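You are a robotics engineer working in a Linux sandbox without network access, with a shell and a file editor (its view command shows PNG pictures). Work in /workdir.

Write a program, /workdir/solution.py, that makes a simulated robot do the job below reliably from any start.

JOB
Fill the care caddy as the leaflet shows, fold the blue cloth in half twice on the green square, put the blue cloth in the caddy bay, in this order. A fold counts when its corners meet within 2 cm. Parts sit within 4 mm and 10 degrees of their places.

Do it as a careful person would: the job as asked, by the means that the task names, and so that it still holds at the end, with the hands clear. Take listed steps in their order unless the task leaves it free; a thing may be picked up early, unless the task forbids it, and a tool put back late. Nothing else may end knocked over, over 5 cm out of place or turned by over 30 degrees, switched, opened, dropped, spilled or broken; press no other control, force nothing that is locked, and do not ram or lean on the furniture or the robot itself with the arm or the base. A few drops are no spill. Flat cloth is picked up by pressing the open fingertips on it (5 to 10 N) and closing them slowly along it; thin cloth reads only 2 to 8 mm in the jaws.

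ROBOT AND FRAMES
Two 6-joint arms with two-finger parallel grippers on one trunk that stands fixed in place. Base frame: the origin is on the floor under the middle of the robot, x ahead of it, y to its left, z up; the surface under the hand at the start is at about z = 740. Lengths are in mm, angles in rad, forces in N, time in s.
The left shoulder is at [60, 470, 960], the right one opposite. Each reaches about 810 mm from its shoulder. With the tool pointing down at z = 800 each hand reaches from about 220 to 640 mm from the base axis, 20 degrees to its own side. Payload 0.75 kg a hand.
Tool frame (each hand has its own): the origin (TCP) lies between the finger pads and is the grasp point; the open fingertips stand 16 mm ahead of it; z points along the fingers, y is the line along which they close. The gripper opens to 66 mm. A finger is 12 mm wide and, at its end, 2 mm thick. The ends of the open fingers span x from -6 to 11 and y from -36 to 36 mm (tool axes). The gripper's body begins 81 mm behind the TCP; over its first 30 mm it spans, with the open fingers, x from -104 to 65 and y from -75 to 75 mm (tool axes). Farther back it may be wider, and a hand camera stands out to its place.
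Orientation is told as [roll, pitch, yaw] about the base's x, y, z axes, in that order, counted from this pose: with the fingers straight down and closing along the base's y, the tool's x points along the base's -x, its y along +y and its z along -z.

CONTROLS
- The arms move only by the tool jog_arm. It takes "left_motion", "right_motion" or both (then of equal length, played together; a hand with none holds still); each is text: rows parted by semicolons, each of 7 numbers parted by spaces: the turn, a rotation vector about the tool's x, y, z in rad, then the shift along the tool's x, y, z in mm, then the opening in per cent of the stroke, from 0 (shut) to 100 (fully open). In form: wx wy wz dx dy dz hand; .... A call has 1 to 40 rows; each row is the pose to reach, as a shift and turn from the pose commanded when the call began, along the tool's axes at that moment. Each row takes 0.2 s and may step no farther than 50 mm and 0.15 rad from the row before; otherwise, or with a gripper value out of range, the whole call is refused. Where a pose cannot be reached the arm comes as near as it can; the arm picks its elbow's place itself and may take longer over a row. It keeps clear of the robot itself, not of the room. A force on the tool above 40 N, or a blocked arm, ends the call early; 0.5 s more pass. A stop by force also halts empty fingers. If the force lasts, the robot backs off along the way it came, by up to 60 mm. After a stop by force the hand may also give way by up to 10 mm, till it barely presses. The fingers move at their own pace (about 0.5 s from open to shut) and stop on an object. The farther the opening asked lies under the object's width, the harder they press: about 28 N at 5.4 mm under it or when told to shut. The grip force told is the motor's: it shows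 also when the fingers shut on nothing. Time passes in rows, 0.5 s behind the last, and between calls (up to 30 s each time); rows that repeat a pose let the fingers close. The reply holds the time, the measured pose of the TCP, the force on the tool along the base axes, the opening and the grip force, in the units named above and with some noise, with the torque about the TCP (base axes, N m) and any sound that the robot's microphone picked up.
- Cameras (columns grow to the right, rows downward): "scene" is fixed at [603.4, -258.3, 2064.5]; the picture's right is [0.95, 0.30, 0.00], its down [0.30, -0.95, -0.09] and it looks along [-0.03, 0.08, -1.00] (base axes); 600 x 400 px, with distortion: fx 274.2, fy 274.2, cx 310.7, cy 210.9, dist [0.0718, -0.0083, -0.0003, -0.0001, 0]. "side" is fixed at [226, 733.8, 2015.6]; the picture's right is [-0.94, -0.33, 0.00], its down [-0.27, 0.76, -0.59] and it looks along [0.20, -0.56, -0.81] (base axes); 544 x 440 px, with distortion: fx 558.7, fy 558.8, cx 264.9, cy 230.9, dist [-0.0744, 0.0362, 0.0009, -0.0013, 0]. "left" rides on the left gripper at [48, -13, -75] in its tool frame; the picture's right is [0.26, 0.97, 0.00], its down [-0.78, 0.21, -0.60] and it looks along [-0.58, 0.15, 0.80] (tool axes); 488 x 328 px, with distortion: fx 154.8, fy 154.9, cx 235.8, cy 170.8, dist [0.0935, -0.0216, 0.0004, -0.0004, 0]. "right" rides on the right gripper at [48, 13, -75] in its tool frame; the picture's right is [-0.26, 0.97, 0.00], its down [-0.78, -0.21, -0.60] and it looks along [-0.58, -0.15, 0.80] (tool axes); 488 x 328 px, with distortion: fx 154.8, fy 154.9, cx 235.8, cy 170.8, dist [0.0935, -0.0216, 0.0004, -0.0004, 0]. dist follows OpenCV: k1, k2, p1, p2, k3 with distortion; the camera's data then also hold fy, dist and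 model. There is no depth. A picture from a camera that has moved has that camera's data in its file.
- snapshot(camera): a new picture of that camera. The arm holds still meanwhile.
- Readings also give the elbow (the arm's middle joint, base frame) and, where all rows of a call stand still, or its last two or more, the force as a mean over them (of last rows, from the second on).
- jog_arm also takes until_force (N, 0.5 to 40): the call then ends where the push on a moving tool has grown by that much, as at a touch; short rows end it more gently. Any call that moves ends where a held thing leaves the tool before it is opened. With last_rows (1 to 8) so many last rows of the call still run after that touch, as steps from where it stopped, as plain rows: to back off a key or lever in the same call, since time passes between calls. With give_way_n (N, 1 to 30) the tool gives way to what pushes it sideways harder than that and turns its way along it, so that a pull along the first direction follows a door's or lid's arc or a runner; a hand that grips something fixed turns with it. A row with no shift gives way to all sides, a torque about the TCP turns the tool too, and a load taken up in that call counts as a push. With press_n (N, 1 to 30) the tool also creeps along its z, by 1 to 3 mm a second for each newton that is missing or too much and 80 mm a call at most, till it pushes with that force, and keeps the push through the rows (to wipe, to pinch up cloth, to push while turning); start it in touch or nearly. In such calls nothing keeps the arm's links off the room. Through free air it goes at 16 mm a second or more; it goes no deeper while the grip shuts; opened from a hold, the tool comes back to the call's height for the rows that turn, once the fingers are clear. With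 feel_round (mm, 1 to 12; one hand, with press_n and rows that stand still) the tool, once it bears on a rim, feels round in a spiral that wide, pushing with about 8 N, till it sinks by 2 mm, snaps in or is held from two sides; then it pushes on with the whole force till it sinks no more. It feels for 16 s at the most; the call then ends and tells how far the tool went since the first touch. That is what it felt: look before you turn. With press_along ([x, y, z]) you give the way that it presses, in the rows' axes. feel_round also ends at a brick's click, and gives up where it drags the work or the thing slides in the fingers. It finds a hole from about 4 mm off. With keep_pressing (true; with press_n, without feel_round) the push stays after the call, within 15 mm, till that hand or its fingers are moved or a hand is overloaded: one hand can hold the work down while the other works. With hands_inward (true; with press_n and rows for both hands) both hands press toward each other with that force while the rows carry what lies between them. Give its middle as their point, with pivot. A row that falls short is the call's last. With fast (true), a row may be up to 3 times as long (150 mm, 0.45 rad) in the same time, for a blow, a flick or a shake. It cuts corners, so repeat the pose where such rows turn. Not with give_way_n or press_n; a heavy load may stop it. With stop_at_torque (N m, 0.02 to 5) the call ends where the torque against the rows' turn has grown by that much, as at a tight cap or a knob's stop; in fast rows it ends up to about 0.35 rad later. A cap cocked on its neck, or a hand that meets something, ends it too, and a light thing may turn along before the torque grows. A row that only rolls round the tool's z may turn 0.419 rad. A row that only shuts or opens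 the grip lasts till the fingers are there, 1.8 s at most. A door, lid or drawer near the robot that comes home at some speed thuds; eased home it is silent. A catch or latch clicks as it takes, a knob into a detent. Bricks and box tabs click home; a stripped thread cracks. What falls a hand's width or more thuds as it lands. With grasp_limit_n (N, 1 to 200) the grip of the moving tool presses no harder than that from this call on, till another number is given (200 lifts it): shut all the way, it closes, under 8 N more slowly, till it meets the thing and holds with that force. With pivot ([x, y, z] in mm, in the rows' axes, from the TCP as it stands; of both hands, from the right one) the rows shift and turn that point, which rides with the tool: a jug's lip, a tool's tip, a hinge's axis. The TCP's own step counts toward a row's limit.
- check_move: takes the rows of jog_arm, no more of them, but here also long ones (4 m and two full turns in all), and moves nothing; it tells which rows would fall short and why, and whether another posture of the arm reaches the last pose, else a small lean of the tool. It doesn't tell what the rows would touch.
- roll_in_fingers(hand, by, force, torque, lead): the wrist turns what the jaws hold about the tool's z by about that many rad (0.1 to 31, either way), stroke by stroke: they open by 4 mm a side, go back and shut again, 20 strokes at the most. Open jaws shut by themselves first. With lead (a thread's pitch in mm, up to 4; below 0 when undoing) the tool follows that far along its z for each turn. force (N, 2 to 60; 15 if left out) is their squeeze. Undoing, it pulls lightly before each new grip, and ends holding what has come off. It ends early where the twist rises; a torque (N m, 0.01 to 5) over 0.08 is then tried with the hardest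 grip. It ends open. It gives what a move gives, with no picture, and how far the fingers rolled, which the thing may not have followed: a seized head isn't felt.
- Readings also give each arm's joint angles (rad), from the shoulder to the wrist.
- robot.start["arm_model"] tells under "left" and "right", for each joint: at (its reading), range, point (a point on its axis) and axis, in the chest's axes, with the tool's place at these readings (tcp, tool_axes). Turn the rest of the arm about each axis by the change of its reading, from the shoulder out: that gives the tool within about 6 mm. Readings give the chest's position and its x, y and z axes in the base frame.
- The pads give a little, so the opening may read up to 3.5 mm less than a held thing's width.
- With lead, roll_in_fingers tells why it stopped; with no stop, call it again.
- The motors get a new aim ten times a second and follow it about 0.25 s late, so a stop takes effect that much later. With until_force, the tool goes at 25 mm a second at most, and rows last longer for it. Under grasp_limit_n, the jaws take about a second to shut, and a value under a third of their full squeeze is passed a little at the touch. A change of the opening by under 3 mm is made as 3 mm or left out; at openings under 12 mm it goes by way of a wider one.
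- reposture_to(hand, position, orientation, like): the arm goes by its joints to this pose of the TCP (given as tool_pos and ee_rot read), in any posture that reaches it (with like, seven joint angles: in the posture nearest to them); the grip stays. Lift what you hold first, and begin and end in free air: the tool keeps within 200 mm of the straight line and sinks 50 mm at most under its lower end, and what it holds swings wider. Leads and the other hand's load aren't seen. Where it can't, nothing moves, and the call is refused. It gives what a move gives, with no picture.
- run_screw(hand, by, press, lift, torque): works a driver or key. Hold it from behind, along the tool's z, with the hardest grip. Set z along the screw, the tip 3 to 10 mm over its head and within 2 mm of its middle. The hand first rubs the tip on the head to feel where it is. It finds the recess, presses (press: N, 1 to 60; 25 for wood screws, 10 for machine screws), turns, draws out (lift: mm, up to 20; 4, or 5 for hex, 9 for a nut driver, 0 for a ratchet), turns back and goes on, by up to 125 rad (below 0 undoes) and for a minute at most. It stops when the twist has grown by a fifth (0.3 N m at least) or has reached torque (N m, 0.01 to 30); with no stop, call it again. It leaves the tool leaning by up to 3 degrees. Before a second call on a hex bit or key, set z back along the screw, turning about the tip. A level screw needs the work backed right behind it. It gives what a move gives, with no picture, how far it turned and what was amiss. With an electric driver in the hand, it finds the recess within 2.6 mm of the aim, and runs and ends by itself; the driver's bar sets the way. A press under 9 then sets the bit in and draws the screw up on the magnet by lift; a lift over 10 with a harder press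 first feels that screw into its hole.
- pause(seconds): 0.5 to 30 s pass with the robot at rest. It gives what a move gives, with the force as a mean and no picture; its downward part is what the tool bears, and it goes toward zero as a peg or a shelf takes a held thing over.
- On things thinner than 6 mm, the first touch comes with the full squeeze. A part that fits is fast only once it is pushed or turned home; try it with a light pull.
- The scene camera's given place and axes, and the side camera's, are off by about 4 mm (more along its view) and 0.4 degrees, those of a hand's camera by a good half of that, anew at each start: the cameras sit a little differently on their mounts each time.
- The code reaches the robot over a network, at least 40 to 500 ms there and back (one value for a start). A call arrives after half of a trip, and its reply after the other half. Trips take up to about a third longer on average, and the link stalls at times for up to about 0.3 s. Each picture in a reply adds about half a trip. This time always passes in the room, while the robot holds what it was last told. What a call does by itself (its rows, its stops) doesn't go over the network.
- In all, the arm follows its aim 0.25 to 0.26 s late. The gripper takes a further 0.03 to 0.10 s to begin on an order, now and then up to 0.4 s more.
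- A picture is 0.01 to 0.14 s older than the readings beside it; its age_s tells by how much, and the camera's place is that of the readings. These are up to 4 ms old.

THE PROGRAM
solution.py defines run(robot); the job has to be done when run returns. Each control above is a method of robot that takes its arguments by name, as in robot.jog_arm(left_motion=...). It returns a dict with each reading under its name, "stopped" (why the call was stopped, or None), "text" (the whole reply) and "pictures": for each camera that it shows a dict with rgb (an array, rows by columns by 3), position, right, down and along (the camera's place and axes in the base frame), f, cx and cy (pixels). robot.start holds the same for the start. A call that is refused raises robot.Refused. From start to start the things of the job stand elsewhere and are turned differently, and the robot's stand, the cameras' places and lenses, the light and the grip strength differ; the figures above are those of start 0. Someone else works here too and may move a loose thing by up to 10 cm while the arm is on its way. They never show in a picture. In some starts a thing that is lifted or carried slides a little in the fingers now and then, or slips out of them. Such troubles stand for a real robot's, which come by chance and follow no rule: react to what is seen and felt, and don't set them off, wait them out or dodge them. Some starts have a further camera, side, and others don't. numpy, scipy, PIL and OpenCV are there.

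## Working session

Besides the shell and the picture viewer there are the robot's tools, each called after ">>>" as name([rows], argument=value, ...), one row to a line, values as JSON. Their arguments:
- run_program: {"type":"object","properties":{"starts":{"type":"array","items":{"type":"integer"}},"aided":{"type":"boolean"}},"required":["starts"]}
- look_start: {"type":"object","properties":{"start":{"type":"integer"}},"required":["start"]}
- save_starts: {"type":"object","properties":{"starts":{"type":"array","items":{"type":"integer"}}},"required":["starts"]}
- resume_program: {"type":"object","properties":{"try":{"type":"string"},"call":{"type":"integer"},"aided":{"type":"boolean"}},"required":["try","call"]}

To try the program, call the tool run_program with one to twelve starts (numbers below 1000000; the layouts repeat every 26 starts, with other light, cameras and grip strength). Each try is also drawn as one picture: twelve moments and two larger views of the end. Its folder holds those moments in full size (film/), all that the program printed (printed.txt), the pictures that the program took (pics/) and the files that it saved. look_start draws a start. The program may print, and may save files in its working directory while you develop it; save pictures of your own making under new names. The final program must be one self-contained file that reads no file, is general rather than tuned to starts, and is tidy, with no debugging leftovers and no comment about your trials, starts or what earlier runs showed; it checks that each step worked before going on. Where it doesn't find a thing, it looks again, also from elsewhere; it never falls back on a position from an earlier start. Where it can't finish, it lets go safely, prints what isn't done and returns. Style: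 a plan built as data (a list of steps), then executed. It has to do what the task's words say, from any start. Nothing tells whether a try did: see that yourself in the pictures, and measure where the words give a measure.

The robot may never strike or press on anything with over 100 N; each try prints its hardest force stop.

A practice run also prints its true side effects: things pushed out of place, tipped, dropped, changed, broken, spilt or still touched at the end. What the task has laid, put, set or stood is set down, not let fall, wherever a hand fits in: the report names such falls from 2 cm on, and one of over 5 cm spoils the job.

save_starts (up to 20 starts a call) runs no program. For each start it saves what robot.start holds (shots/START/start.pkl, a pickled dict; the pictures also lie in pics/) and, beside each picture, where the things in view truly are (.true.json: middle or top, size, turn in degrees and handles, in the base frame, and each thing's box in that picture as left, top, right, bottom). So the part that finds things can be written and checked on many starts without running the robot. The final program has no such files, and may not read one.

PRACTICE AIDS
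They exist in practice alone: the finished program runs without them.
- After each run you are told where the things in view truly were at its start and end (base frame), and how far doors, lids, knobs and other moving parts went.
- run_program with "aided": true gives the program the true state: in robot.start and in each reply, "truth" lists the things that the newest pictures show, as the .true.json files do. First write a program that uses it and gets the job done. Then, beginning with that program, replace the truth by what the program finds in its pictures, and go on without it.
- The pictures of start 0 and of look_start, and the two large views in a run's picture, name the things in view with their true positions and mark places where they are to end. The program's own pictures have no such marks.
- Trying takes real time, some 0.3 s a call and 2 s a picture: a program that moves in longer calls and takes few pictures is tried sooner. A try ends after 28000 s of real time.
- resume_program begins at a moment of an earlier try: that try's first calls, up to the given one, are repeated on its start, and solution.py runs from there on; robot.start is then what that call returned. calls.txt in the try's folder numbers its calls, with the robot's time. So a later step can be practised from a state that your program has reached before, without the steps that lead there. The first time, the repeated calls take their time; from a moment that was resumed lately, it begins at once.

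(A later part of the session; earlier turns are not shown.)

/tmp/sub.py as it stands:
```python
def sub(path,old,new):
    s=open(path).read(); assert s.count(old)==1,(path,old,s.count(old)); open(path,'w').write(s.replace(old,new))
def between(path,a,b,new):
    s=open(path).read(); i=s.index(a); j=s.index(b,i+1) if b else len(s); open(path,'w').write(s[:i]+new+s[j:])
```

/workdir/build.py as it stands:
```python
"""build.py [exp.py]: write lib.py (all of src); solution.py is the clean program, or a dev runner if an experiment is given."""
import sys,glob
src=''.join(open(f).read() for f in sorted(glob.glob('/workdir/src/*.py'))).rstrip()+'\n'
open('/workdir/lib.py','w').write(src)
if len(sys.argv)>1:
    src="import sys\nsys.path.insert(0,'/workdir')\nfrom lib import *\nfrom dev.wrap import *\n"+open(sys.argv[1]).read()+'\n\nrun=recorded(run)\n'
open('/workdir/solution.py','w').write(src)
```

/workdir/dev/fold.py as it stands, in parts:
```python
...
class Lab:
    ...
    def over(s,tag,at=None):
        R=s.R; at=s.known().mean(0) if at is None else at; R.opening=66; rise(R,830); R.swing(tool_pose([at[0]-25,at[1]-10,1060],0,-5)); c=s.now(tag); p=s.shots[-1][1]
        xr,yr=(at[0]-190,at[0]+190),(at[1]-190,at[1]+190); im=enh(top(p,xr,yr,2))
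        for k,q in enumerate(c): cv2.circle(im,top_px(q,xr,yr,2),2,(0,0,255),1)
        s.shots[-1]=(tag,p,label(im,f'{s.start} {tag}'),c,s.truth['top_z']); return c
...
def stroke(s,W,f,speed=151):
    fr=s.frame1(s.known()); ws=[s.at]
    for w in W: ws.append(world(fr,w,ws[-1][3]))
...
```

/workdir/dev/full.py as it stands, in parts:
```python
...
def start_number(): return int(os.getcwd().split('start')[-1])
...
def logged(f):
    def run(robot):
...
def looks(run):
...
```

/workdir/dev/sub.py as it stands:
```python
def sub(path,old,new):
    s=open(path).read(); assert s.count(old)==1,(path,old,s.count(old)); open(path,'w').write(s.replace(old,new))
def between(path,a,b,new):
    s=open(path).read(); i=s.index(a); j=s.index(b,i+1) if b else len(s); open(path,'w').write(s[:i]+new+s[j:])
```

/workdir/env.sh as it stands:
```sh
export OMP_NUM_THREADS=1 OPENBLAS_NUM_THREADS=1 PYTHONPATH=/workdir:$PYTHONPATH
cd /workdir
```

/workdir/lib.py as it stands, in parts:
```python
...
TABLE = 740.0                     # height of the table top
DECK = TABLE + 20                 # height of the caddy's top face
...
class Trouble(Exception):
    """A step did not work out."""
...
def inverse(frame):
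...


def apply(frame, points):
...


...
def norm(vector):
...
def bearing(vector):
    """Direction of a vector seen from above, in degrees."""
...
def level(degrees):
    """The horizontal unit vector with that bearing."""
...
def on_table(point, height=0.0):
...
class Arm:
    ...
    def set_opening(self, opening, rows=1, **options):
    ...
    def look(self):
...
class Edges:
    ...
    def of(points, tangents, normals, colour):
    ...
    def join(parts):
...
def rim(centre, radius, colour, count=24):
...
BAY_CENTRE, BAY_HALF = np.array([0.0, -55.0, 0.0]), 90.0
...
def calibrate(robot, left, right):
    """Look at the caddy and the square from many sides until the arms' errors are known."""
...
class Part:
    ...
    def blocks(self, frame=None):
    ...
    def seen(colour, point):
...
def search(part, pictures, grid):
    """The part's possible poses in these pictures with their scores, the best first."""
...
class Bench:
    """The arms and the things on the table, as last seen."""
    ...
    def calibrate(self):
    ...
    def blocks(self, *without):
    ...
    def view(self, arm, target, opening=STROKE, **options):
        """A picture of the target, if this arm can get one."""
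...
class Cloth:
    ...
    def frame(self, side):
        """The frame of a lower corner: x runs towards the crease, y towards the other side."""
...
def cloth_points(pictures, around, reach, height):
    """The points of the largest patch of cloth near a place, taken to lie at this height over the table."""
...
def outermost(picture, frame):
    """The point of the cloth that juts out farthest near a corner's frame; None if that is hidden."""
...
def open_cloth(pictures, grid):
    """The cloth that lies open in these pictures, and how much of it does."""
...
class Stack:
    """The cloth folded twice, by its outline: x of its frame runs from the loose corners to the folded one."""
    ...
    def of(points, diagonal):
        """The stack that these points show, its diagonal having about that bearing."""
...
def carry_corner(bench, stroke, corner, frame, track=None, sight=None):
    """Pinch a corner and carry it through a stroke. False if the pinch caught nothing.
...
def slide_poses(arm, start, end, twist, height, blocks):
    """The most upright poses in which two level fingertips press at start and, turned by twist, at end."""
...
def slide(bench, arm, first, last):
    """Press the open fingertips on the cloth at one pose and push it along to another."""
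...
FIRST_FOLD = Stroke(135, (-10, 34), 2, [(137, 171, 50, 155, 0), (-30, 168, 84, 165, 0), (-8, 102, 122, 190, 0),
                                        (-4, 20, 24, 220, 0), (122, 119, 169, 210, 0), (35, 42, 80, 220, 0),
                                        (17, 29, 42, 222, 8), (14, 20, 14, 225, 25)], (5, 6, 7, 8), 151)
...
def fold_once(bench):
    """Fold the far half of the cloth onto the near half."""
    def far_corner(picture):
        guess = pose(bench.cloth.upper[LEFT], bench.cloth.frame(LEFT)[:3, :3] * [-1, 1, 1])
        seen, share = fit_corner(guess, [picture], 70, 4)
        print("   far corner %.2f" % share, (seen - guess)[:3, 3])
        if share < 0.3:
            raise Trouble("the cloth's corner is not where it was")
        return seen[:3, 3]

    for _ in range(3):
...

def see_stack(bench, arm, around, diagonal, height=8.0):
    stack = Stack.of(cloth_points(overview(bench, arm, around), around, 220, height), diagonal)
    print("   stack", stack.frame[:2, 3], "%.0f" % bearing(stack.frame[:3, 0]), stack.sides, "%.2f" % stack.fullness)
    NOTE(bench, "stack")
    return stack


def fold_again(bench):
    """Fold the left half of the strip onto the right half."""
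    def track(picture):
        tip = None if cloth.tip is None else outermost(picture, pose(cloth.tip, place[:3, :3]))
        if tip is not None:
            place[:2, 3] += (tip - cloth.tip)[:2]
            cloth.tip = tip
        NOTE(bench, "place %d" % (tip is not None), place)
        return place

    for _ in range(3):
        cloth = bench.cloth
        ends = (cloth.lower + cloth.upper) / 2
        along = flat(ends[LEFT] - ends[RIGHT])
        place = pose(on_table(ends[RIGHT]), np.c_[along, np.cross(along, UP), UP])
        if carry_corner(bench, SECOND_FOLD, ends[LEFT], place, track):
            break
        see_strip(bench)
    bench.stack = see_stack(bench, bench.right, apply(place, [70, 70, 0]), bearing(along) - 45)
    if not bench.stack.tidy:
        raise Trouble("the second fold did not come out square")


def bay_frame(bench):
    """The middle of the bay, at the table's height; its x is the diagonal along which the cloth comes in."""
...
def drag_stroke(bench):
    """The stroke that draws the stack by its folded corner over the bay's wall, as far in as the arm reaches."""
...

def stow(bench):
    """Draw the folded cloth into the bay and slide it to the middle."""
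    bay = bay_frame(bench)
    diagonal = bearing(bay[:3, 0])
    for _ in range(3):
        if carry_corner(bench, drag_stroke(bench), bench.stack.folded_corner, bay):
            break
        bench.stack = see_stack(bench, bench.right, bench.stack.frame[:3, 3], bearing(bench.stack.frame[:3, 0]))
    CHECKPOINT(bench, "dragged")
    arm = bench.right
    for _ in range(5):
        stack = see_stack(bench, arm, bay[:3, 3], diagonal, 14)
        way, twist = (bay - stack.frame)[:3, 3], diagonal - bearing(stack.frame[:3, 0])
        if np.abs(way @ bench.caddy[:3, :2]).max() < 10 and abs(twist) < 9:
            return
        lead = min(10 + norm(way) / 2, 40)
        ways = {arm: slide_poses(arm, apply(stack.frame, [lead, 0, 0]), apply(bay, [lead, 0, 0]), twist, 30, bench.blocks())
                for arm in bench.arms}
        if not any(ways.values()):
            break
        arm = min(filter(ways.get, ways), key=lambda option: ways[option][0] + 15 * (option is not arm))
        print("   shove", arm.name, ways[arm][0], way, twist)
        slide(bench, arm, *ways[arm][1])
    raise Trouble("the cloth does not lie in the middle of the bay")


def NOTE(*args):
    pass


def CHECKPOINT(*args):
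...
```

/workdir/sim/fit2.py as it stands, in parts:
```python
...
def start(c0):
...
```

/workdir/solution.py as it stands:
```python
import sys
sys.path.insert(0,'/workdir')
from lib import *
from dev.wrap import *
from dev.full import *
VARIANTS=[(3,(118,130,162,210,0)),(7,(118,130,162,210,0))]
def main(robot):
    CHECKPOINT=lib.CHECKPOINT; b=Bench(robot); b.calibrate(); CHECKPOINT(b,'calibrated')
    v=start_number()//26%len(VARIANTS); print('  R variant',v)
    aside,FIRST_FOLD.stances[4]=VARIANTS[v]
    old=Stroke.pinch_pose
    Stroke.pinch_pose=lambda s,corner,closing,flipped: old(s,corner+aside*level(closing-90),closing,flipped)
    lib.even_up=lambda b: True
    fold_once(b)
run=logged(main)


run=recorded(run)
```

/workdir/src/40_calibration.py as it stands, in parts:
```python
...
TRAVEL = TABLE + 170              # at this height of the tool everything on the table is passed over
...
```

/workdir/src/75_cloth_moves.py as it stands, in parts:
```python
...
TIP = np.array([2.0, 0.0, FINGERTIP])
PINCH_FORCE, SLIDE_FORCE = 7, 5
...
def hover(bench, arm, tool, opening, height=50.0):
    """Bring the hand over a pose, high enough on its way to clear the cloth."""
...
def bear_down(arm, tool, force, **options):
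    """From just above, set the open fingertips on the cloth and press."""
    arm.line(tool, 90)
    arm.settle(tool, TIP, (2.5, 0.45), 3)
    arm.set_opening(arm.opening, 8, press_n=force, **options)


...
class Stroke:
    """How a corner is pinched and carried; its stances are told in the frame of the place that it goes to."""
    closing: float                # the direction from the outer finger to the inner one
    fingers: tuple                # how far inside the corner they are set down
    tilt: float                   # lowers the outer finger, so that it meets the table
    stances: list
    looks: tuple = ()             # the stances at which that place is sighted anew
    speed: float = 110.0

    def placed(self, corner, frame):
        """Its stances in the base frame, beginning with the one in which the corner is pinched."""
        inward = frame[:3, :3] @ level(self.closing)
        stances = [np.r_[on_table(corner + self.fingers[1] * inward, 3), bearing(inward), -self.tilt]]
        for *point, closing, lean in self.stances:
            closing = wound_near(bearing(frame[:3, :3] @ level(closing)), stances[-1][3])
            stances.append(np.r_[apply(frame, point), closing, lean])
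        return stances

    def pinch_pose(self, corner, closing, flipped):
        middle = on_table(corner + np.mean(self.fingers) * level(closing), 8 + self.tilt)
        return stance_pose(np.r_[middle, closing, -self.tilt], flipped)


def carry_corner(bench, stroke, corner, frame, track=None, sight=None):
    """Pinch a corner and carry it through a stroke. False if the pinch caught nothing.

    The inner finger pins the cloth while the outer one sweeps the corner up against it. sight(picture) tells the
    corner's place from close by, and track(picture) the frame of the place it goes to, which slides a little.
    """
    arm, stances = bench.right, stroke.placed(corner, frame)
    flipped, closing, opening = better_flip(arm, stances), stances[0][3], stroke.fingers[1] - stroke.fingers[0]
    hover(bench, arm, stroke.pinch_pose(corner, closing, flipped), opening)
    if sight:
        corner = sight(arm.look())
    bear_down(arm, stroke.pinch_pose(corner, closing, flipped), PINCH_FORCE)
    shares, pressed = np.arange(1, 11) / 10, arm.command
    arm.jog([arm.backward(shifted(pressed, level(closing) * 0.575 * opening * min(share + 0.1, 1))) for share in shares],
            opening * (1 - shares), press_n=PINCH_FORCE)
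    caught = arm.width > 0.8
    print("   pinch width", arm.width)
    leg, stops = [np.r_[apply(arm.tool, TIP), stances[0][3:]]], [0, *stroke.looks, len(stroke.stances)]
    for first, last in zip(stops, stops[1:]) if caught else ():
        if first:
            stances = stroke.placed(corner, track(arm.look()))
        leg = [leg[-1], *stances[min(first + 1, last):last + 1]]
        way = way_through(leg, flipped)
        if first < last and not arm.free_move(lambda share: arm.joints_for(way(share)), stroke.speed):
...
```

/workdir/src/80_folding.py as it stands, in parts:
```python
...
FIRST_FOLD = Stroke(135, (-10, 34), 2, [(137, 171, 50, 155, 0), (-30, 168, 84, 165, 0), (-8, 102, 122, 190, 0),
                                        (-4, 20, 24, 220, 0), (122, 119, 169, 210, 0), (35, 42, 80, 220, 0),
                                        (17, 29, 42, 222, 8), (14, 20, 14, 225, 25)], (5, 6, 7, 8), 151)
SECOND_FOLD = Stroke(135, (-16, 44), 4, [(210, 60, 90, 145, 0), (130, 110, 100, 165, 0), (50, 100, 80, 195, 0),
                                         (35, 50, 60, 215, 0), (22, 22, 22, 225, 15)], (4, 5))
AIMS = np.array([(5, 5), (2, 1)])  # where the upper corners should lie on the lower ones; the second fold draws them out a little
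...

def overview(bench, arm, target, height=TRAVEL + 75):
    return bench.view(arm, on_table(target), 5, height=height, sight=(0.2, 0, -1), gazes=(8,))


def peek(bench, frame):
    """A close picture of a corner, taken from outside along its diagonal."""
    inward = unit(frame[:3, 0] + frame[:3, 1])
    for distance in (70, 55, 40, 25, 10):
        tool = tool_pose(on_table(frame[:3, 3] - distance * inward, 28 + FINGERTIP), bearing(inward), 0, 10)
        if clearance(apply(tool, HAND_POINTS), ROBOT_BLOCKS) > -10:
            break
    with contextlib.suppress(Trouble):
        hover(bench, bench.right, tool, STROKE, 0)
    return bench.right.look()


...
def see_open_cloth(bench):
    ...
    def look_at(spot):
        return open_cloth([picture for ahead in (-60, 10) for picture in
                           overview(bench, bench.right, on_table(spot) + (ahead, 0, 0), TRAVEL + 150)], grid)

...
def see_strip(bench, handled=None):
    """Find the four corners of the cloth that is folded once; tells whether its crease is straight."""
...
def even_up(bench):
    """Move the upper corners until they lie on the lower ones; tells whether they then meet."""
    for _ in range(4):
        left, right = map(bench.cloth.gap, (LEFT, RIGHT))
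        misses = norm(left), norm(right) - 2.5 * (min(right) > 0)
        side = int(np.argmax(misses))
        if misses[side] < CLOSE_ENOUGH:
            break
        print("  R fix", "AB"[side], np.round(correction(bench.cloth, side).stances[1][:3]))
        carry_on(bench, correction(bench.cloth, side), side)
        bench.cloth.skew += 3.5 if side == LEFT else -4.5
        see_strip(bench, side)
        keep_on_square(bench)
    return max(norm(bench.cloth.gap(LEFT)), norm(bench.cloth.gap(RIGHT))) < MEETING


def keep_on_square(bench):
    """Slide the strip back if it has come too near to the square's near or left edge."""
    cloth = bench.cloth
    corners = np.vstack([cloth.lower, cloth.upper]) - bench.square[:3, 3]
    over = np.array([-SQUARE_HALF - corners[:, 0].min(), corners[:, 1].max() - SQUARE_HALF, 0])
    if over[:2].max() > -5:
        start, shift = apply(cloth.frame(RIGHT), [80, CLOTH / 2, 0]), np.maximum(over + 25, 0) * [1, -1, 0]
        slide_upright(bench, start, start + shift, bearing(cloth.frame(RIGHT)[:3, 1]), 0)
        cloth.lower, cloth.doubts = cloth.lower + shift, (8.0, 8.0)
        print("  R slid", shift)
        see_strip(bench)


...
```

```bash
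cd /workdir && . ./env.sh && grep -h "far corner" runs/107_*/full.txt runs/105_*/full.txt | tr '\n' ';'; echo; tail -14 runs/107_start310/full.txt | head -6; python - <<'E'
from dev.full import *
shots,order=looks('107_start310')
import glob
fs=sorted(glob.glob('runs/107_start310/pics/*_right.png'))[-1]
im=cv2.imread(fs); cv2.imwrite('/tmp/a.png',cv2.resize(im,None,fx=2,fy=2))
E
```

```text
   far corner 0.74 [-0.6  1.4  0. ];   far corner 0.72 [-0.5  2.   0. ];   far corner 0.74 [-1.2  0.3  0. ];   far corner 0.74 [0.4 0.6 0. ];   far corner 0.78 [-1.2  0.9  0. ];   far corner 0.21 [-0.4  3.8  0. ];   far corner 0.71 [-0.7  0.7  0. ];   far corner 0.72 [-0.9  2.2  0. ];   far corner 0.75 [-0.1  0.5  0. ];   far corner 0.81 [-10.3   1.    0. ];   far corner 0.75 [-1.8  1.3  0. ];   far corner 0.80 [-4.2 -3.6  0. ];   far corner 0.75 [-0.9  0.5  0. ];   far corner 0.78 [-0.3  2.8  0. ];   far corner 0.74 [-1.5  1.   0. ];   far corner 0.78 [ 2.1 -0.5  0. ];   far corner 0.74 [-2.4 -0.2  0. ];   far corner 0.80 [-7.4 -1.2  0. ];   far corner 0.74 [-7.6 -0.5  0. ];   far corner 0.79 [0.5 1.7 0. ];   far corner 0.81 [-0.6  0.2  0. ];   far corner 0.78 [0.7 1.2 0. ];   far corner 0.77 [-2.8  0.1  0. ];   far corner 0.32 [-0.2  1.8  0. ];   far corner 0.71 [-11.1   0.5   0. ];
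  File "solution.py", line 14, in main
    fold_once(b)
    ~~~~~~~~~^^^
  File "/workdir/lib.py", line 2000, in fold_once
    if carry_on(bench, FIRST_FOLD, LEFT, far_corner):
       ~~~~~~~~^^^^^^^^^^^^^^^^^^^^^^^^^^^^^^^^^^^^^
```

View /tmp/a.png

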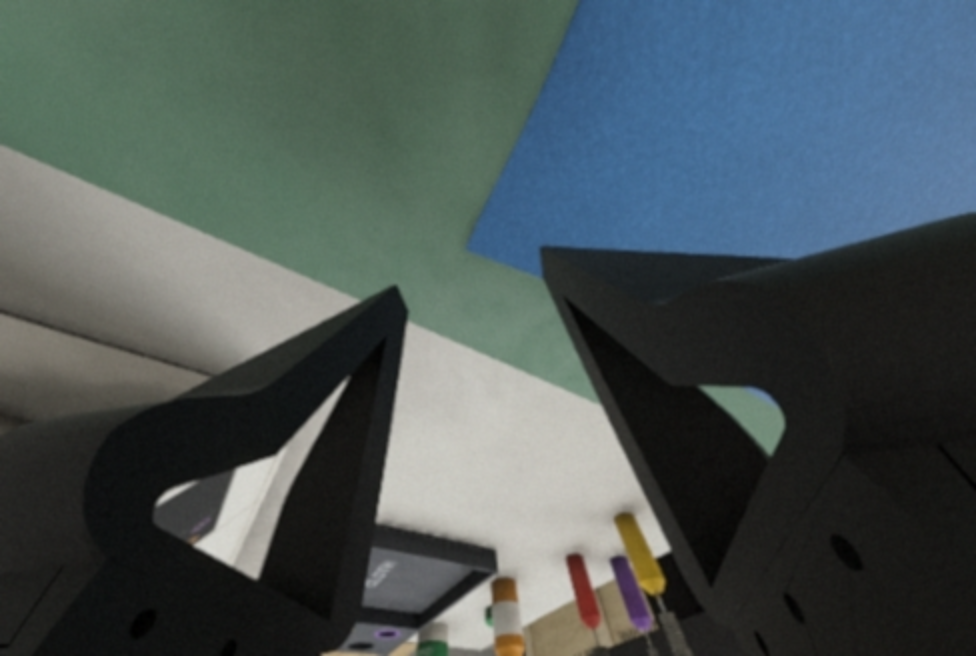

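```bash
cd /workdir && cat src/30_picture.py
```

```text
# ---------------------------------------------------------------- pictures

def camera_pose(data):
    u, _, vt = np.linalg.svd(np.array([data["right"], data["down"], data["along"]], float).T)
    return pose(data["position"], u @ vt)


def white_of(rgb):
    """How a camera renders the light grey of the table, judged from the pale things in one picture."""
    pixels = rgb.reshape(-1, 3)[::5].astype(np.float32)
    bright, dim = pixels.max(1), pixels.min(1)
    pale = (bright - dim < 0.25 * bright) & (bright < 253)
    if pale.sum() < 200:
        return np.full(3, max(np.percentile(bright, 90), 60), np.float32)
    cast = np.median(pixels[pale & (dim >= np.percentile(dim[pale], 75))], 0)
    return np.float32(cast / cast.mean() * max(np.percentile(dim, 94), 120))


class Picture:
    """A picture with its camera, scaled to make the table white; one from a hand follows its arm's calibration."""

    def __init__(self, data, arm=None):
        self.focal = np.array([data["f"], data.get("fy", data["f"])], float)
        self.centre = np.array([data["cx"], data["cy"]], float) - 0.5
        self.dist = np.array(data.get("dist", np.zeros(5)), float)
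        self.camera = camera_pose(data)
        self.arm = arm
        self.raw = data["rgb"]
        self.size = self.raw.shape[:2]
        if arm:
            self.reading, self.joints, self.width = self.camera @ inverse(arm.told_mount), arm.joints, arm.width
            self.update()
        else:
            self.hidden, self.rgb = np.zeros(self.size, np.uint8), self.raw / white_of(self.raw)

    def update(self):
        self.tool = self.arm.corrected(self.reading, self.joints)
        self.camera = self.tool @ self.arm.true_mount()
        self.hidden, self.rgb = finger_mask(self), self.raw / self.arm.white

    @property
    def eye(self):
        return self.camera[:3, 3]

    def pixels(self, points, camera=None):
        local = apply(inverse(self.camera if camera is None else camera), points)
        depth = np.maximum(local[..., 2], 0.05 * np.hypot(local[..., 0], local[..., 1]) + 1e-6)
        x, y = local[..., 0] / depth, local[..., 1] / depth
        k1, k2, p1, p2, k3 = self.dist
        r2 = np.minimum(x * x + y * y, 3.6)
        gain = 1 + r2 * (k1 + r2 * (k2 + r2 * k3))
        bent = np.stack([x * gain + 2 * p1 * x * y + p2 * (r2 + 2 * x * x),
                         y * gain + p1 * (r2 + 2 * y * y) + 2 * p2 * x * y], -1)
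        return bent * self.focal + self.centre

    def rays(self, pixels):
        flat = (np.asarray(pixels, float).reshape(-1, 2) - self.centre) / self.focal
        flat = cv2.undistortPointsIter(flat[:, None], np.eye(3), self.dist, None, None, (3, 30, 1e-9))[:, 0]
        return unit(np.c_[flat, np.ones(len(flat))] @ self.camera[:3, :3].T)

    def on_plane(self, pixels, z):
        rays = self.rays(pixels)
        return self.eye + rays * (z - self.eye[2]) / np.minimum(rays[:, 2:], -1e-3)

    def sample(self, layer, pixels, outside=0.0):
        flat = pixels.reshape(-1, 2).astype(np.float32)
        count = len(flat)
        flat = np.resize(flat, (count // 1024 + 1, 1024, 2))
        values = cv2.remap(layer, flat, None, cv2.INTER_LINEAR, borderValue=(outside,) * 4)
        return values.reshape(-1, *layer.shape[2:])[:count].reshape(pixels.shape[:-1] + layer.shape[2:])

    def shows(self, pixels):
        return self.sample(self.hidden, pixels, 255) == 0

    def find_edges(self, edges, reach):
        """Look across each expected edge for the place where its colour signal falls off."""
        at = self.pixels(edges.points)
        along = self.pixels(edges.points + 0.1 * edges.tangents) - at
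        across = unit(np.c_[-along[:, 1], along[:, 0]])
        across *= np.sign(np.sum(across * (self.pixels(edges.points + 0.1 * edges.normals) - at), 1))[:, None]
        steps = np.arange(-reach - 1.5, reach + 1.51, 0.25)
        probes = at[:, None] + across[:, None] * steps[:, None]
        signal = np.einsum("nsc,nc->ns", self.sample(self.rgb, probes), edges.colours[:, :3])
        signal = np.maximum(signal + edges.colours[:, 3:], -0.03)
        fall = ndimage.gaussian_filter1d(signal[:, :-8] - signal[:, 8:], 1.5, axis=1)
        steps, rows = steps[4:-4], np.arange(len(at))
        peaks = np.zeros(fall.shape, bool)
        peaks[:, 1:-1] = (fall[:, 1:-1] >= fall[:, :-2]) & (fall[:, 1:-1] > fall[:, 2:])
        best = np.argmax(fall * peaks * np.exp(-0.5 * (steps / reach) ** 2), 1).clip(1, len(steps) - 2)
        before, peak, after = (fall[rows, best + k] for k in (-1, 0, 1))
        offset = steps[best] + 0.25 * np.clip(0.5 * (before - after) / np.minimum(before - 2 * peak + after, -1e-6), -1, 1)
        visible = self.shows(probes[:, ::3]).all(1)
        return EdgeHits(at + across * offset[:, None], across, visible, visible & peaks[rows, best] & (peak > 0.035))


@dataclass
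class Edges:
    """Points on expected edges; each one's colour signal is higher behind its normal than ahead of it."""
    points: np.ndarray
    tangents: np.ndarray
    normals: np.ndarray
    colours: np.ndarray

    @staticmethod
    def of(points, tangents, normals, colour):
        shape = np.shape(points)
        return Edges(*(np.broadcast_to(np.asarray(a, float), shape) for a in (points, tangents, normals)),
                     np.tile(SIGNALS[colour], (shape[0], 1)))

    @staticmethod
    def join(parts):
        return Edges(*(np.vstack(arrays) for arrays in zip(*(vars(part).values() for part in parts))))

    def moved(self, frame):
        axes = frame[:3, :3].T
        return Edges(apply(frame, self.points), self.tangents @ axes, self.normals @ axes, self.colours)

    def only(self, chosen):
        return Edges(*(array[chosen] for array in vars(self).values()))


@dataclass
class EdgeHits:
    pixels: np.ndarray
    across: np.ndarray
    visible: np.ndarray
    found: np.ndarray

    def misses(self, pixels):
        return np.sum((pixels - self.pixels) * self.across, 1)[self.found]


SIGNALS = {                       # weights of red, green, blue and one that make a colour stand out from the table
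    "red": (1.0, -0.6, -0.4, 0), "yellow": (0.5, 0.5, -1.0, 0), "purple": (0.6, -1.1, 0.5, 0),
    "orange": (1.0, 0.0, -1.0, 0), "green": (-1.0, 1.3, -0.3, 0), "blue": (-0.6, -0.4, 1.0, 0),
    "dark": (-0.33, -0.34, -0.33, 1), "light": (0.33, 0.34, 0.33, 0),
}


def signal_of(rgb, colour):
    return rgb @ np.float32(SIGNALS[colour][:3]) + SIGNALS[colour][3]


def rim(centre, radius, colour, count=24):
    around = circle(count)
    return Edges.of(np.asarray(centre) + radius * around, np.cross(UP, around), around, colour)


def rectangle(half_x, half_y, colour, spacing):
    sides = []
    for normal, depth, half in (((1, 0, 0), half_x, half_y), ((-1, 0, 0), half_x, half_y),
                                ((0, 1, 0), half_y, half_x), ((0, -1, 0), half_y, half_x)):
        tangent = np.cross(UP, normal)
        places = np.arange(-half + spacing / 2, half, spacing)[:, None]
        sides.append(Edges.of(depth * np.array(normal) + places * tangent, tangent, normal, colour))
    return Edges.join(sides)


def descend(misses, values, tolerance, rounds=2):
    """Robust least squares for values that are expected within about one of zero."""
    for _ in range(rounds):
        miss = misses(values)
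        if not len(miss):
            break
        slopes = np.array([misses(values + 1e-3 * step) - miss for step in np.eye(len(values))]).T / 1e-3
        weights = 1 / (1 + (miss / (tolerance + np.median(np.abs(miss)))) ** 2) / max(tolerance, 1) ** 2
        normal = slopes.T @ (weights[:, None] * slopes) + np.eye(len(values))
        values = values - np.linalg.solve(normal, slopes.T @ (weights * miss) + values)
    return values


def fit(edges_of, guess, pictures, spread, reaches, axes=np.eye(3)):
    """The pose near the guess at which a thing's edges lie on those in the pictures, and the share that then do.

    edges_of(eye) gives them in its own frame; spread tells how far it may be off along and about the axes (mm, degrees).
    """
    def frame_at(values):
        shift, twist = np.reshape(values * spread, (2, 3)) @ axes.T
        return pose(guess[:3, 3] + shift, turn(np.radians(twist)) @ guess[:3, :3])

    def misses(values):
        frame = frame_at(values)
        return np.concatenate([hits.misses(picture.pixels(apply(frame, points))) for picture, points, hits in terms])

    values = np.zeros(6)
    for reach in reaches:
        terms, frame = [], frame_at(values)
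        for picture in pictures:
            edges = edges_of(apply(inverse(frame), picture.eye))
            terms.append((picture, edges.points, picture.find_edges(edges.moved(frame), reach)))
        values = descend(misses, values, reach / 4)
    visible = sum(hits.visible.sum() for _, _, hits in terms)
    return frame_at(values), np.sum(np.abs(misses(values)) < 0.8) / max(visible, 12)
```

```bash
cd /workdir && . ./env.sh && cat > /tmp/f3.py <<'E'
import glob,re
for f in sorted(glob.glob('/workdir/runs/*/full.txt')):
    t=open(f).read(); n=int(f.split('/')[-2][:3])
    if n<95: continue
    m=re.search(r'pinch width (\S+)\n(?:   \[.*\n)*  r place',t)
    if not m: continue
    strips=re.findall(r'strip true (.*?) seen .* top (\d+)',t[:m.start()])
    st=re.findall(r'stack spread (\S+) DCAB (\S+) top (\d+)',t[m.start():])
    hand=re.findall(r'in hand AD (\S+)',t[m.start():])
    print(f.split('/')[-2][:3],f.split('/')[-2][9:],strips[-1] if strips else '','w',m.group(1),hand[-1],' | '.join(' '.join(s) for s in st[:1]+st[1:][-1:]))
E
python /tmp/f3.py
```

```text
099 53 ('A [6,-1] B [-30,8]', '35') w 2.5 [[4,-6,12],[6,-7,11]] 31/31 [[3,0,9],[15,-4,1],[-1,-10,12],[-15,4,1]] 45 | 29/29 [[1,0,39],[14,4,28],[11,-10,41],[-14,-4,28]] 42
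100 1 ('A [8,6] B [0,4]', '18') w 2.4 [[-1,-2,5],[1,-2,0]] 8/17 [[-3,1,7],[0,-1,1],[-8,0,16],[0,1,2]] 26
100 18 ('A [0,4] B [4,8]', '30') w 2.5 [[-3,-3,8],[-4,0,5]] 12/16 [[9,4,12],[-1,-2,1],[3,0,16],[1,2,3]] 45
100 24 ('A [14,4] B [11,1]', '17') w 3.1 [[-4,4,5],[-1,3,1]] 10/15 [[3,0,9],[-5,0,1],[0,-2,15],[5,0,3]] 34
100 31 ('A [3,10] B [-6,-3]', '24') w 2.6 [[-2,-3,7],[-5,-2,11]] 8/16 [[1,-4,6],[3,2,1],[-4,2,15],[-3,-2,3]] 29
100 33 ('A [9,5] B [-1,8]', '28') w 3.1 [[4,-4,3],[7,-10,10]] 9/16 [[-4,3,8],[0,-2,1],[-8,1,15],[0,2,2]] 36
100 34 ('A [14,10] B [-2,34]', '28') w 3.4 [[-5,0,7],[-3,0,2]] 59/60 [[44,-24,12],[0,-14,9],[44,-26,14],[0,14,3]] 35
100 44 ('A [5,24] B [-5,4]', '24') w 3.2 [[-2,-5,15],[-6,4,3]] 13/14 [[-3,-2,7],[4,-2,1],[-3,10,6],[-4,2,1]] 40
100 7 ('A [19,2] B [-1,7]', '17') w 2.5 [[-3,3,1],[3,-4,9]] 17/18 [[-4,14,8],[0,-2,1],[6,8,14],[0,2,2]] 26
102 105 ('A [10,12] B [26,21]', '21') w 2.7 [[-9,2,17],[-12,7,25]] 34/43 [[6,-2,38],[-15,-8,1],[2,-2,29],[15,8,2]] 39
102 109 ('A [10,5] B [1,-2]', '36') w 2.7 [[-1,-2,4],[1,-2,0]] 17/21 [[6,7,11],[2,3,1],[-12,3,17],[-2,-3,1]] 51
102 112 ('A [12,5] B [4,1]', '16') w 2.9 [[-3,4,1],[0,1,0]] 8/16 [[-4,0,9],[-2,0,1],[-4,-4,16],[2,0,3]] 26
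102 122 ('A [6,1] B [4,-3]', '18') w 3.6 [[-3,-4,12],[-1,-4,9]] 9/24 [[4,6,23],[-2,1,1],[2,8,20],[2,-1,3]] 35
102 131 ('A [12,4] B [0,11]', '30') w 4.2 [[1,-1,4],[0,0,2]] 11/20 [[0,2,9],[2,-4,1],[-4,-6,19],[-2,4,3]] 39
102 135 ('A [38,24] B [-7,6]', '33') w 3.8 [[-21,15,2],[7,12,-3]] 68/71 [[29,45,9],[4,-6,1],[28,-23,31],[-4,6,2]] 41
102 137 ('A [7,6] B [-2,3]', '19') w 2.6 [[2,-1,7],[6,-7,10]] 9/17 [[-7,4,6],[1,-1,1],[-7,0,16],[-1,1,2]] 54
102 138 ('A [10,8] B [2,-1]', '19') w 2.8 [[-6,0,13],[-6,2,6]] 18/24 [[17,4,16],[-1,0,1],[10,-2,20],[1,0,3]] 35
102 154 ('A [3,3] B [8,7]', '20') w 2.5 [[5,-2,6],[6,-1,1]] 7/14 [[0,6,7],[0,-2,1],[-4,4,13],[0,2,2]] 34
103 102 ('A [5,8] B [7,-9]', '35') w 2.7 [[4,0,3],[4,-2,12]] 16/23 [[12,1,13],[-4,5,1],[5,5,22],[4,-5,1]] 53
103 57 ('A [6,-6] B [-18,3]', '38') w 4.0 [[-10,7,2],[-8,4,1]] 18/25 [[-8,-4,16],[9,-2,1],[-5,0,22],[-9,2,1]] 47
103 59 ('A [-20,22] B [11,5]', '23') w 2.9 [[15,-13,7],[-4,1,12]] 42/42 [[20,4,15],[-4,4,1],[10,37,17],[4,-4,16]] 34
103 60 ('A [6,6] B [-1,-3]', '19') w 2.4 [[-3,1,3],[-2,1,0]] 5/15 [[2,-2,6],[0,1,1],[0,-4,15],[0,-1,3]] 53
103 76 ('A [12,7] B [7,-6]', '18') w 4.4 [[0,0,4],[2,0,1]] 11/18 [[-4,5,17],[-3,3,1],[-3,6,15],[3,-3,3]] 29
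103 79 ('A [17,6] B [1,8]', '16') w 2.3 [[-1,3,3],[3,-1,1]] 22/23 [[-12,16,7],[0,-2,1],[5,12,15],[0,2,3]] 28
103 83 ('A [4,3] B [-11,2]', '20') w 2.5 [[-4,0,7],[0,-4,8]] 11/19 [[-4,0,8],[6,-1,1],[-4,-2,17],[-6,1,2]] 29
103 85 ('A [10,7] B [8,-6]', '17') w 2.4 [[-3,-8,21],[1,-6,13]] 12/12 [[-3,-3,8],[-4,3,1],[-4,-9,4],[4,-3,2]] 27
103 86 ('A [-30,15] B [1,6]', '27') w 8.8 [[-5,-2,12],[-8,15,1]] 48/50 [[-36,-30,17],[-2,0,1],[-26,-26,15],[2,0,3]] 24
103 96 ('A [8,8] B [1,-3]', '19') w 2.4 [[-3,1,2],[-2,2,-1]] 7/21 [[-5,-2,21],[-1,2,1],[1,2,15],[1,-2,2]] 25
104 156 ('A [16,2] B [3,3]', '17') w 3.0 [[-4,5,4],[-2,0,13]] 6/14 [[-3,6,11],[-1,0,1],[-2,0,15],[1,0,3]] 50 | 21/28 [[-16,13,24],[-2,-2,5],[-3,4,19],[2,2,7]] 33
104 158 ('A [16,14] B [2,4]', '24') w 1.9 [[-2,-1,0],[163,-50,-23]] 190/190 [[-52,180,1],[0,-2,1],[10,20,17],[0,2,3]] 45
104 159 ('A [12,3] B [1,3]', '18') w 2.5 [[-4,4,8],[2,1,0]] 6/16 [[-2,0,8],[0,-1,1],[0,-5,17],[0,1,3]] 26 | 11/18 [[-4,2,13],[-1,0,5],[3,-6,21],[1,0,7]] 32
104 165 ('A [-5,-1] B [-20,15]', '18') w 3.3 [[-1,-3,7],[-5,2,10]] 45/47 [[-14,15,4],[12,-7,1],[-26,18,14],[-12,7,1]] 26 | 37/39 [[-19,15,9],[13,0,5],[-23,7,18],[-13,0,5]] 32
104 168 ('A [17,12] B [1,12]', '20') w 3.5 [[-1,-2,7],[6,-6,1]] 11/17 [[-9,2,14],[0,-4,1],[1,0,14],[0,4,3]] 26 | 19/19 [[-15,2,13],[-1,-4,5],[2,-6,17],[1,4,7]] 33
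104 169 ('A [4,9] B [-2,-5]', '26') w 2.4 [[0,-2,1],[-3,2,1]] 12/16 [[10,4,12],[0,3,1],[4,8,14],[0,-3,3]] 30 | 11/16 [[8,2,11],[0,2,5],[0,10,18],[0,-2,6]] 28
104 170 ('A [4,7] B [0,-7]', '18') w 2.9 [[-4,0,6],[-7,0,11]] 16/21 [[-4,-12,11],[0,2,1],[-10,-10,14],[0,-2,2]] 56 | 14/17 [[-8,-10,15],[-1,1,5],[-11,-8,15],[1,-1,6]] 33
104 175 ('A [17,16] B [3,13]', '26') w 1.9 [[2,-2,0],[163,-49,-22]] 188/188 [[-42,176,1],[0,-6,1],[16,18,19],[0,6,3]] 47
```

```bash
cd /workdir && . ./env.sh && python - <<'E'
from dev.sub import *
p='src/75_cloth_moves.py'
sub(p,'''    speed: float = 110.0

''','''    speed: float = 110.0
    aside: float = 0.0            # how far beside the corner's diagonal it is pinched, so that it always curls the same way
    thickness: float = 0.8        # the least opening that shows a catch

''')
sub(p,'''    hover(bench, arm, stroke.pinch_pose(corner, closing, flipped), opening)
    if sight:
        corner = sight(arm.look())
    bear_down(arm, stroke.pinch_pose(corner, closing, flipped), PINCH_FORCE)
''','''    beside = stroke.aside * frame[:3, :3] @ level(stroke.closing + 90)
    hover(bench, arm, stroke.pinch_pose(corner + beside, closing, flipped), opening)
    if sight:
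        corner = sight(arm.look())
    bear_down(arm, stroke.pinch_pose(corner + beside, closing, flipped), PINCH_FORCE)
''')
sub(p,"caught = arm.width > 0.8","caught = arm.width > stroke.thickness")
sub(p,"arm.set_opening(arm.opening, 8, press_n=force, **options)","arm.set_opening(arm.opening, max(8, round((apply(tool, TIP)[2] - TABLE) / 2)), press_n=force, **options)")
p='src/80_folding.py'
sub(p,'''(122, 119, 169, 210, 0), (35, 42, 80, 220, 0),
                                        (17, 29, 42, 222, 8), (14, 20, 14, 225, 25)], (5, 6, 7, 8), 151)''','''(118, 130, 162, 210, 0), (35, 42, 80, 220, 0),
                                        (17, 29, 42, 222, 8), (14, 20, 14, 225, 25)], (5, 6, 7, 8), 151, aside=7)''')
sub(p,"(35, 50, 60, 215, 0), (22, 22, 22, 225, 15)], (4, 5))","(35, 50, 60, 215, 0), (22, 22, 22, 225, 15)], (4, 5), thickness=2.15)")
between(p,'def overview(','def peek(','''def overview(bench, arm, target, height=TRAVEL + 75):
    return bench.view(arm, on_table(target), 5, height=height, sight=(0.2, 0, -1), gazes=(8,))


def two_views(bench, arm, target, height):
    return [picture for ahead in (-60, 10) for picture in overview(bench, arm, on_table(target) + (ahead, 0, 0), height)]


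''')
sub(p,'''        return open_cloth([picture for ahead in (-60, 10) for picture in
                           overview(bench, bench.right, on_table(spot) + (ahead, 0, 0), TRAVEL + 150)], grid)''','''        return open_cloth(two_views(bench, bench.right, spot, TRAVEL + 150), grid)''')
sub(p,'''    for _ in range(4):
        left, right''','''    for _ in range(4):
        keep_on_square(bench)
        left, right''')
sub(p,'''        see_strip(bench, side)
        keep_on_square(bench)
''','''        see_strip(bench, side)
''')
sub(p,"    if over[:2].max() > -5:","    if over[:2].max() > 0:")
E
grep -n "def between" -A8 dev/sub.py; cat src/40_calibration.py | sed -n 1,60p; cat exp/all.py exp/c3.py
```

```text
3:def between(path,a,b,new):
4-    s=open(path).read(); i=s.index(a); j=s.index(b,i+1) if b else len(s); open(path,'w').write(s[:i]+new+s[j:])
# ---------------------------------------------------------------- caddy, green square and calibration

CADDY_HALF = (95.0, 150.0)        # in the caddy's frame the bay lies towards -y, the pockets towards +y
HOLES = {"tub": (45.0, 117.8, 23.5), "bottle": (-45.0, 117.8, 17.25),           # x, y, radius
         "red": (60.0, 61.2, 11.25), "yellow": (0.0, 61.2, 11.25), "purple": (-60.0, 61.2, 11.25)}
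RING_COLOURS = ("red", "yellow", "purple")
RING_RADIUS = 16.0
BAY_CENTRE, BAY_HALF = np.array([0.0, -55.0, 0.0]), 90.0
SQUARE_HALF = 300.0
SQUARE_EDGES = rectangle(SQUARE_HALF, SQUARE_HALF, "green", 15)


def caddy_edges(eye, holes=HOLES):
    """The caddy's edges in its own frame, without those whose near wall would blur them."""
    parts = []
    for name, (x, y, radius) in ((name, HOLES[name]) for name in holes):
        if name in RING_COLOURS:
            hole = rim((x, y, 0), radius, name)
            parts += [rim((x, y, 0), RING_RADIUS, name),
                      Edges(hole.points, hole.tangents, -hole.normals, hole.colours)]
        else:
            parts.append(rim((x, y, 0), radius, "dark", 32))
    outline = rectangle(*CADDY_HALF, "dark", 10)
    facing = np.sum((eye - outline.points) * outline.normals, 1) > 0
    return Edges.join(parts + [outline.only(~facing)])


def leaflet_block(caddy):
    """The room behind the caddy, where the leaflet leans."""
    foot = caddy @ pose([CADDY_HALF[0] + 20, -70, TABLE - DECK], turn([0, np.radians(27), 0]))
    return Block(foot @ pose([100, 0, 150]), (100, 350, 150))


def table_grid(x_range, y_range, step, z):
    x, y = np.meshgrid(np.arange(*x_range, step), np.arange(*y_range, step), indexing="ij")
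    return np.stack([x, y, np.full(x.shape, z)], -1)


def find_caddy(picture):
    """The caddy's pose from its three coloured rings, with a score, as this picture alone shows it."""
    step = 2.0
    grid = table_grid((200, 900), (-300, 550), step, DECK)
    pixels = picture.pixels(grid)
    rgb = picture.sample(picture.rgb, pixels) * picture.shows(pixels)[..., None]
    distance = np.hypot(*np.mgrid[-12:13, -12:13]) * step
    on, inside, outside = (np.float32(m / m.sum()) for m in
                           (abs(distance - 13.6) < 2.6, distance < 7, abs(distance - 22) < 2.5))
    dark = np.clip((0.85 - cv2.filter2D(rgb.min(2), -1, outside)) * 4, 0, 1)
    peaks = {}
    for colour in RING_COLOURS:
        signal = signal_of(rgb, colour).clip(0)
        ring, core, surround = (cv2.filter2D(signal, -1, kernel) for kernel in (on, inside, outside))
        score = (ring - np.maximum(core, surround)) * dark
        found = np.argwhere((score == ndimage.maximum_filter(score, 9)) & (score > 0.015))
        peaks[colour] = sorted(((score[i, j], *grid[i, j]) for i, j in found), reverse=True)[:6]
    best = 0.0, None
    for triple in itertools.product(*peaks.values()):
        scores, (red, yellow, purple) = np.array(triple)[:, 0], np.array(triple)[:, 1:]
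        score = np.prod(scores) ** (1 / 3)
        if 95 < norm(red - purple) < 150 and norm(yellow - (red + purple) / 2) < 6 and score > best[0]:
from dev.full import *
def main(robot):
    lib.run(robot)
run=logged(main)
from dev.full import *
N2=[(-30,168,84,165,0),(-8,102,122,190,0),(-4,20,24,220,0)]
def release1(arm):
    start=arm.tool; out=-flat(start[:3,2]) if start[2,2]>-0.97 else np.zeros(3)
    arm.jog([arm.backward(shifted(arm.command,out*s)) for s in (4,8,11)],[10,20,28])
    arm.line(shifted(arm.tool,-60*arm.tool[:3,2]),80)
def main(robot):
    CHECKPOINT=lib.CHECKPOINT; b=Bench(robot); b.calibrate(); CHECKPOINT(b,'calibrated')
    v=start_number()//26%4; r=start_number()%26 in (1,7,18); print('  R variant',v,'release',r)
    if r: lib.release=release1
    st=FIRST_FOLD.stances; FIRST_FOLD.looks=(5,6,8,9)
    if v: st[1:4]=N2
    if v==2: st[5:8]=[(40,75,115,210,0),(8,45,65,220,0),(10,26,22,222,10)]
    if v==3: st[5:]=[(35,42,80,220,0),(20,30,42,222,8),(17,21,14,225,25)]; FIRST_FOLD.looks=(5,6,7,8)
    fold_once(b); CHECKPOINT(b,'tidy')
    if max(norm(b.cloth.gap(0)),norm(b.cloth.gap(1)))>30: return
    fold_again(b); peek(b,b.cloth.frame(RIGHT)); CHECKPOINT(b,'two')
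run=logged(main)
```

```bash
cd /workdir && . ./env.sh && python - <<'E'
from dev.sub import *
p='src/80_folding.py'
between(p,'def overview(','def peek(','''def overview(bench, arm, *targets, height=TRAVEL + 75):
    return [picture for target in targets
            for picture in bench.view(arm, on_table(target), 5, height=height, sight=(0.2, 0, -1), gazes=(8,))]


''')
sub(p,'''        return open_cloth(two_views(bench, bench.right, spot, TRAVEL + 150), grid)''','''        return open_cloth(overview(bench, bench.right, *on_table(spot) + [(-60, 0, 0), (10, 0, 0)], height=TRAVEL + 150), grid)''')
between(p,'def see_stack(','def fold_again(','''def see_stack(bench, around, diagonal):
    bench.stack = Stack.of(cloth_points(overview(bench, bench.right, around), around, 220, 8), diagonal)
    print("   stack", bench.stack.frame[:2, 3], "%.0f" % bearing(bench.stack.frame[:3, 0]), bench.stack.sides, "%.2f" % bench.stack.fullness)
    NOTE(bench, "stack")


''')
sub(p,"    bench.stack = see_stack(bench, bench.right, apply(place, [70, 70, 0]), bearing(along) - 45)","    see_stack(bench, apply(place, [70, 70, 0]), bearing(along) - 45)")
between(p,'def stow(','def NOTE(','''def stow(bench):
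    """Draw the folded cloth into the bay and slide it on until none of it shows beyond the rim."""
    arm, bay = bench.right, bay_frame(bench)
    middle, diagonal = bay[:3, 3], bearing(bay[:3, 0])
    for _ in range(3):
        if carry_corner(bench, drag_stroke(bench), bench.stack.folded_corner, bay):
            break
        see_stack(bench, bench.stack.frame[:3, 3], bearing(bench.stack.frame[:3, 0]))
    CHECKPOINT(bench, "dragged")
    for _ in range(6):
        pictures = overview(bench, arm, middle, apply(bay, [-90, 0, 0]))
        stack = Stack.of(cloth_points(pictures, middle, 260, 14), diagonal)
        way, twist = middle - stack.frame[:3, 3], diagonal - bearing(stack.frame[:3, 0])
        outline = apply(inverse(bench.caddy), cloth_points(pictures, middle, 260, DECK - TABLE)) - BAY_CENTRE
        print("   stack", way, "%.0f" % twist, stack.sides, np.sort(np.abs(outline[:, :2]).max(1))[[-1, -5, -20]])
        NOTE(bench, "stack")
        if np.sum(np.abs(outline[:, :2]).max(1) > BAY_HALF) < 5 and norm(way) < 22:
            return
        lead = min(10 + norm(way) / 2, 40)
        ways = {arm: slide_poses(arm, apply(stack.frame, [lead, 0, 0]), apply(bay, [lead, 0, 0]), twist, 30, bench.blocks())
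                for arm in bench.arms}
        if not any(ways.values()):
            break
        arm = min(filter(ways.get, ways), key=lambda option: ways[option][0] + 15 * (option is not arm))
        print("   shove", arm.name, ways[arm][0], way, twist)
        slide(bench, arm, *ways[arm][1])
    raise Trouble("the cloth does not lie within the bay")


''')
sub(p,'''        if share < 0.3:
            raise Trouble("the cloth's corner is not where it was")
        return seen[:3, 3]
''','''        tip = seen[:3, 3] if share > 0.4 else outermost(picture, guess)
        if tip is None:
            raise Trouble("the cloth's corner is not where it was")
        return tip
''')
E
cat > exp/c6.py <<'E'
from dev.full import *
VARIANTS=[(7,(118,130,162,210,0)),(10,(120,125,165,210,0))]
def main(robot):
    CHECKPOINT=lib.CHECKPOINT; b=Bench(robot); b.calibrate(); CHECKPOINT(b,'calibrated')
    v=start_number()//26%len(VARIANTS); print('  R variant',v)
    FIRST_FOLD.aside,FIRST_FOLD.stances[4]=VARIANTS[v]
    fold_once(b); CHECKPOINT(b,'tidy')
    fold_again(b); CHECKPOINT(b,'two')
    stow(b)
run=logged(main)
E
python build.py exp/c6.py; python - <<'E'
from lib import *
print([p for p in (1,)], TRAVEL)
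E
```

```text
[1] 910.0
```

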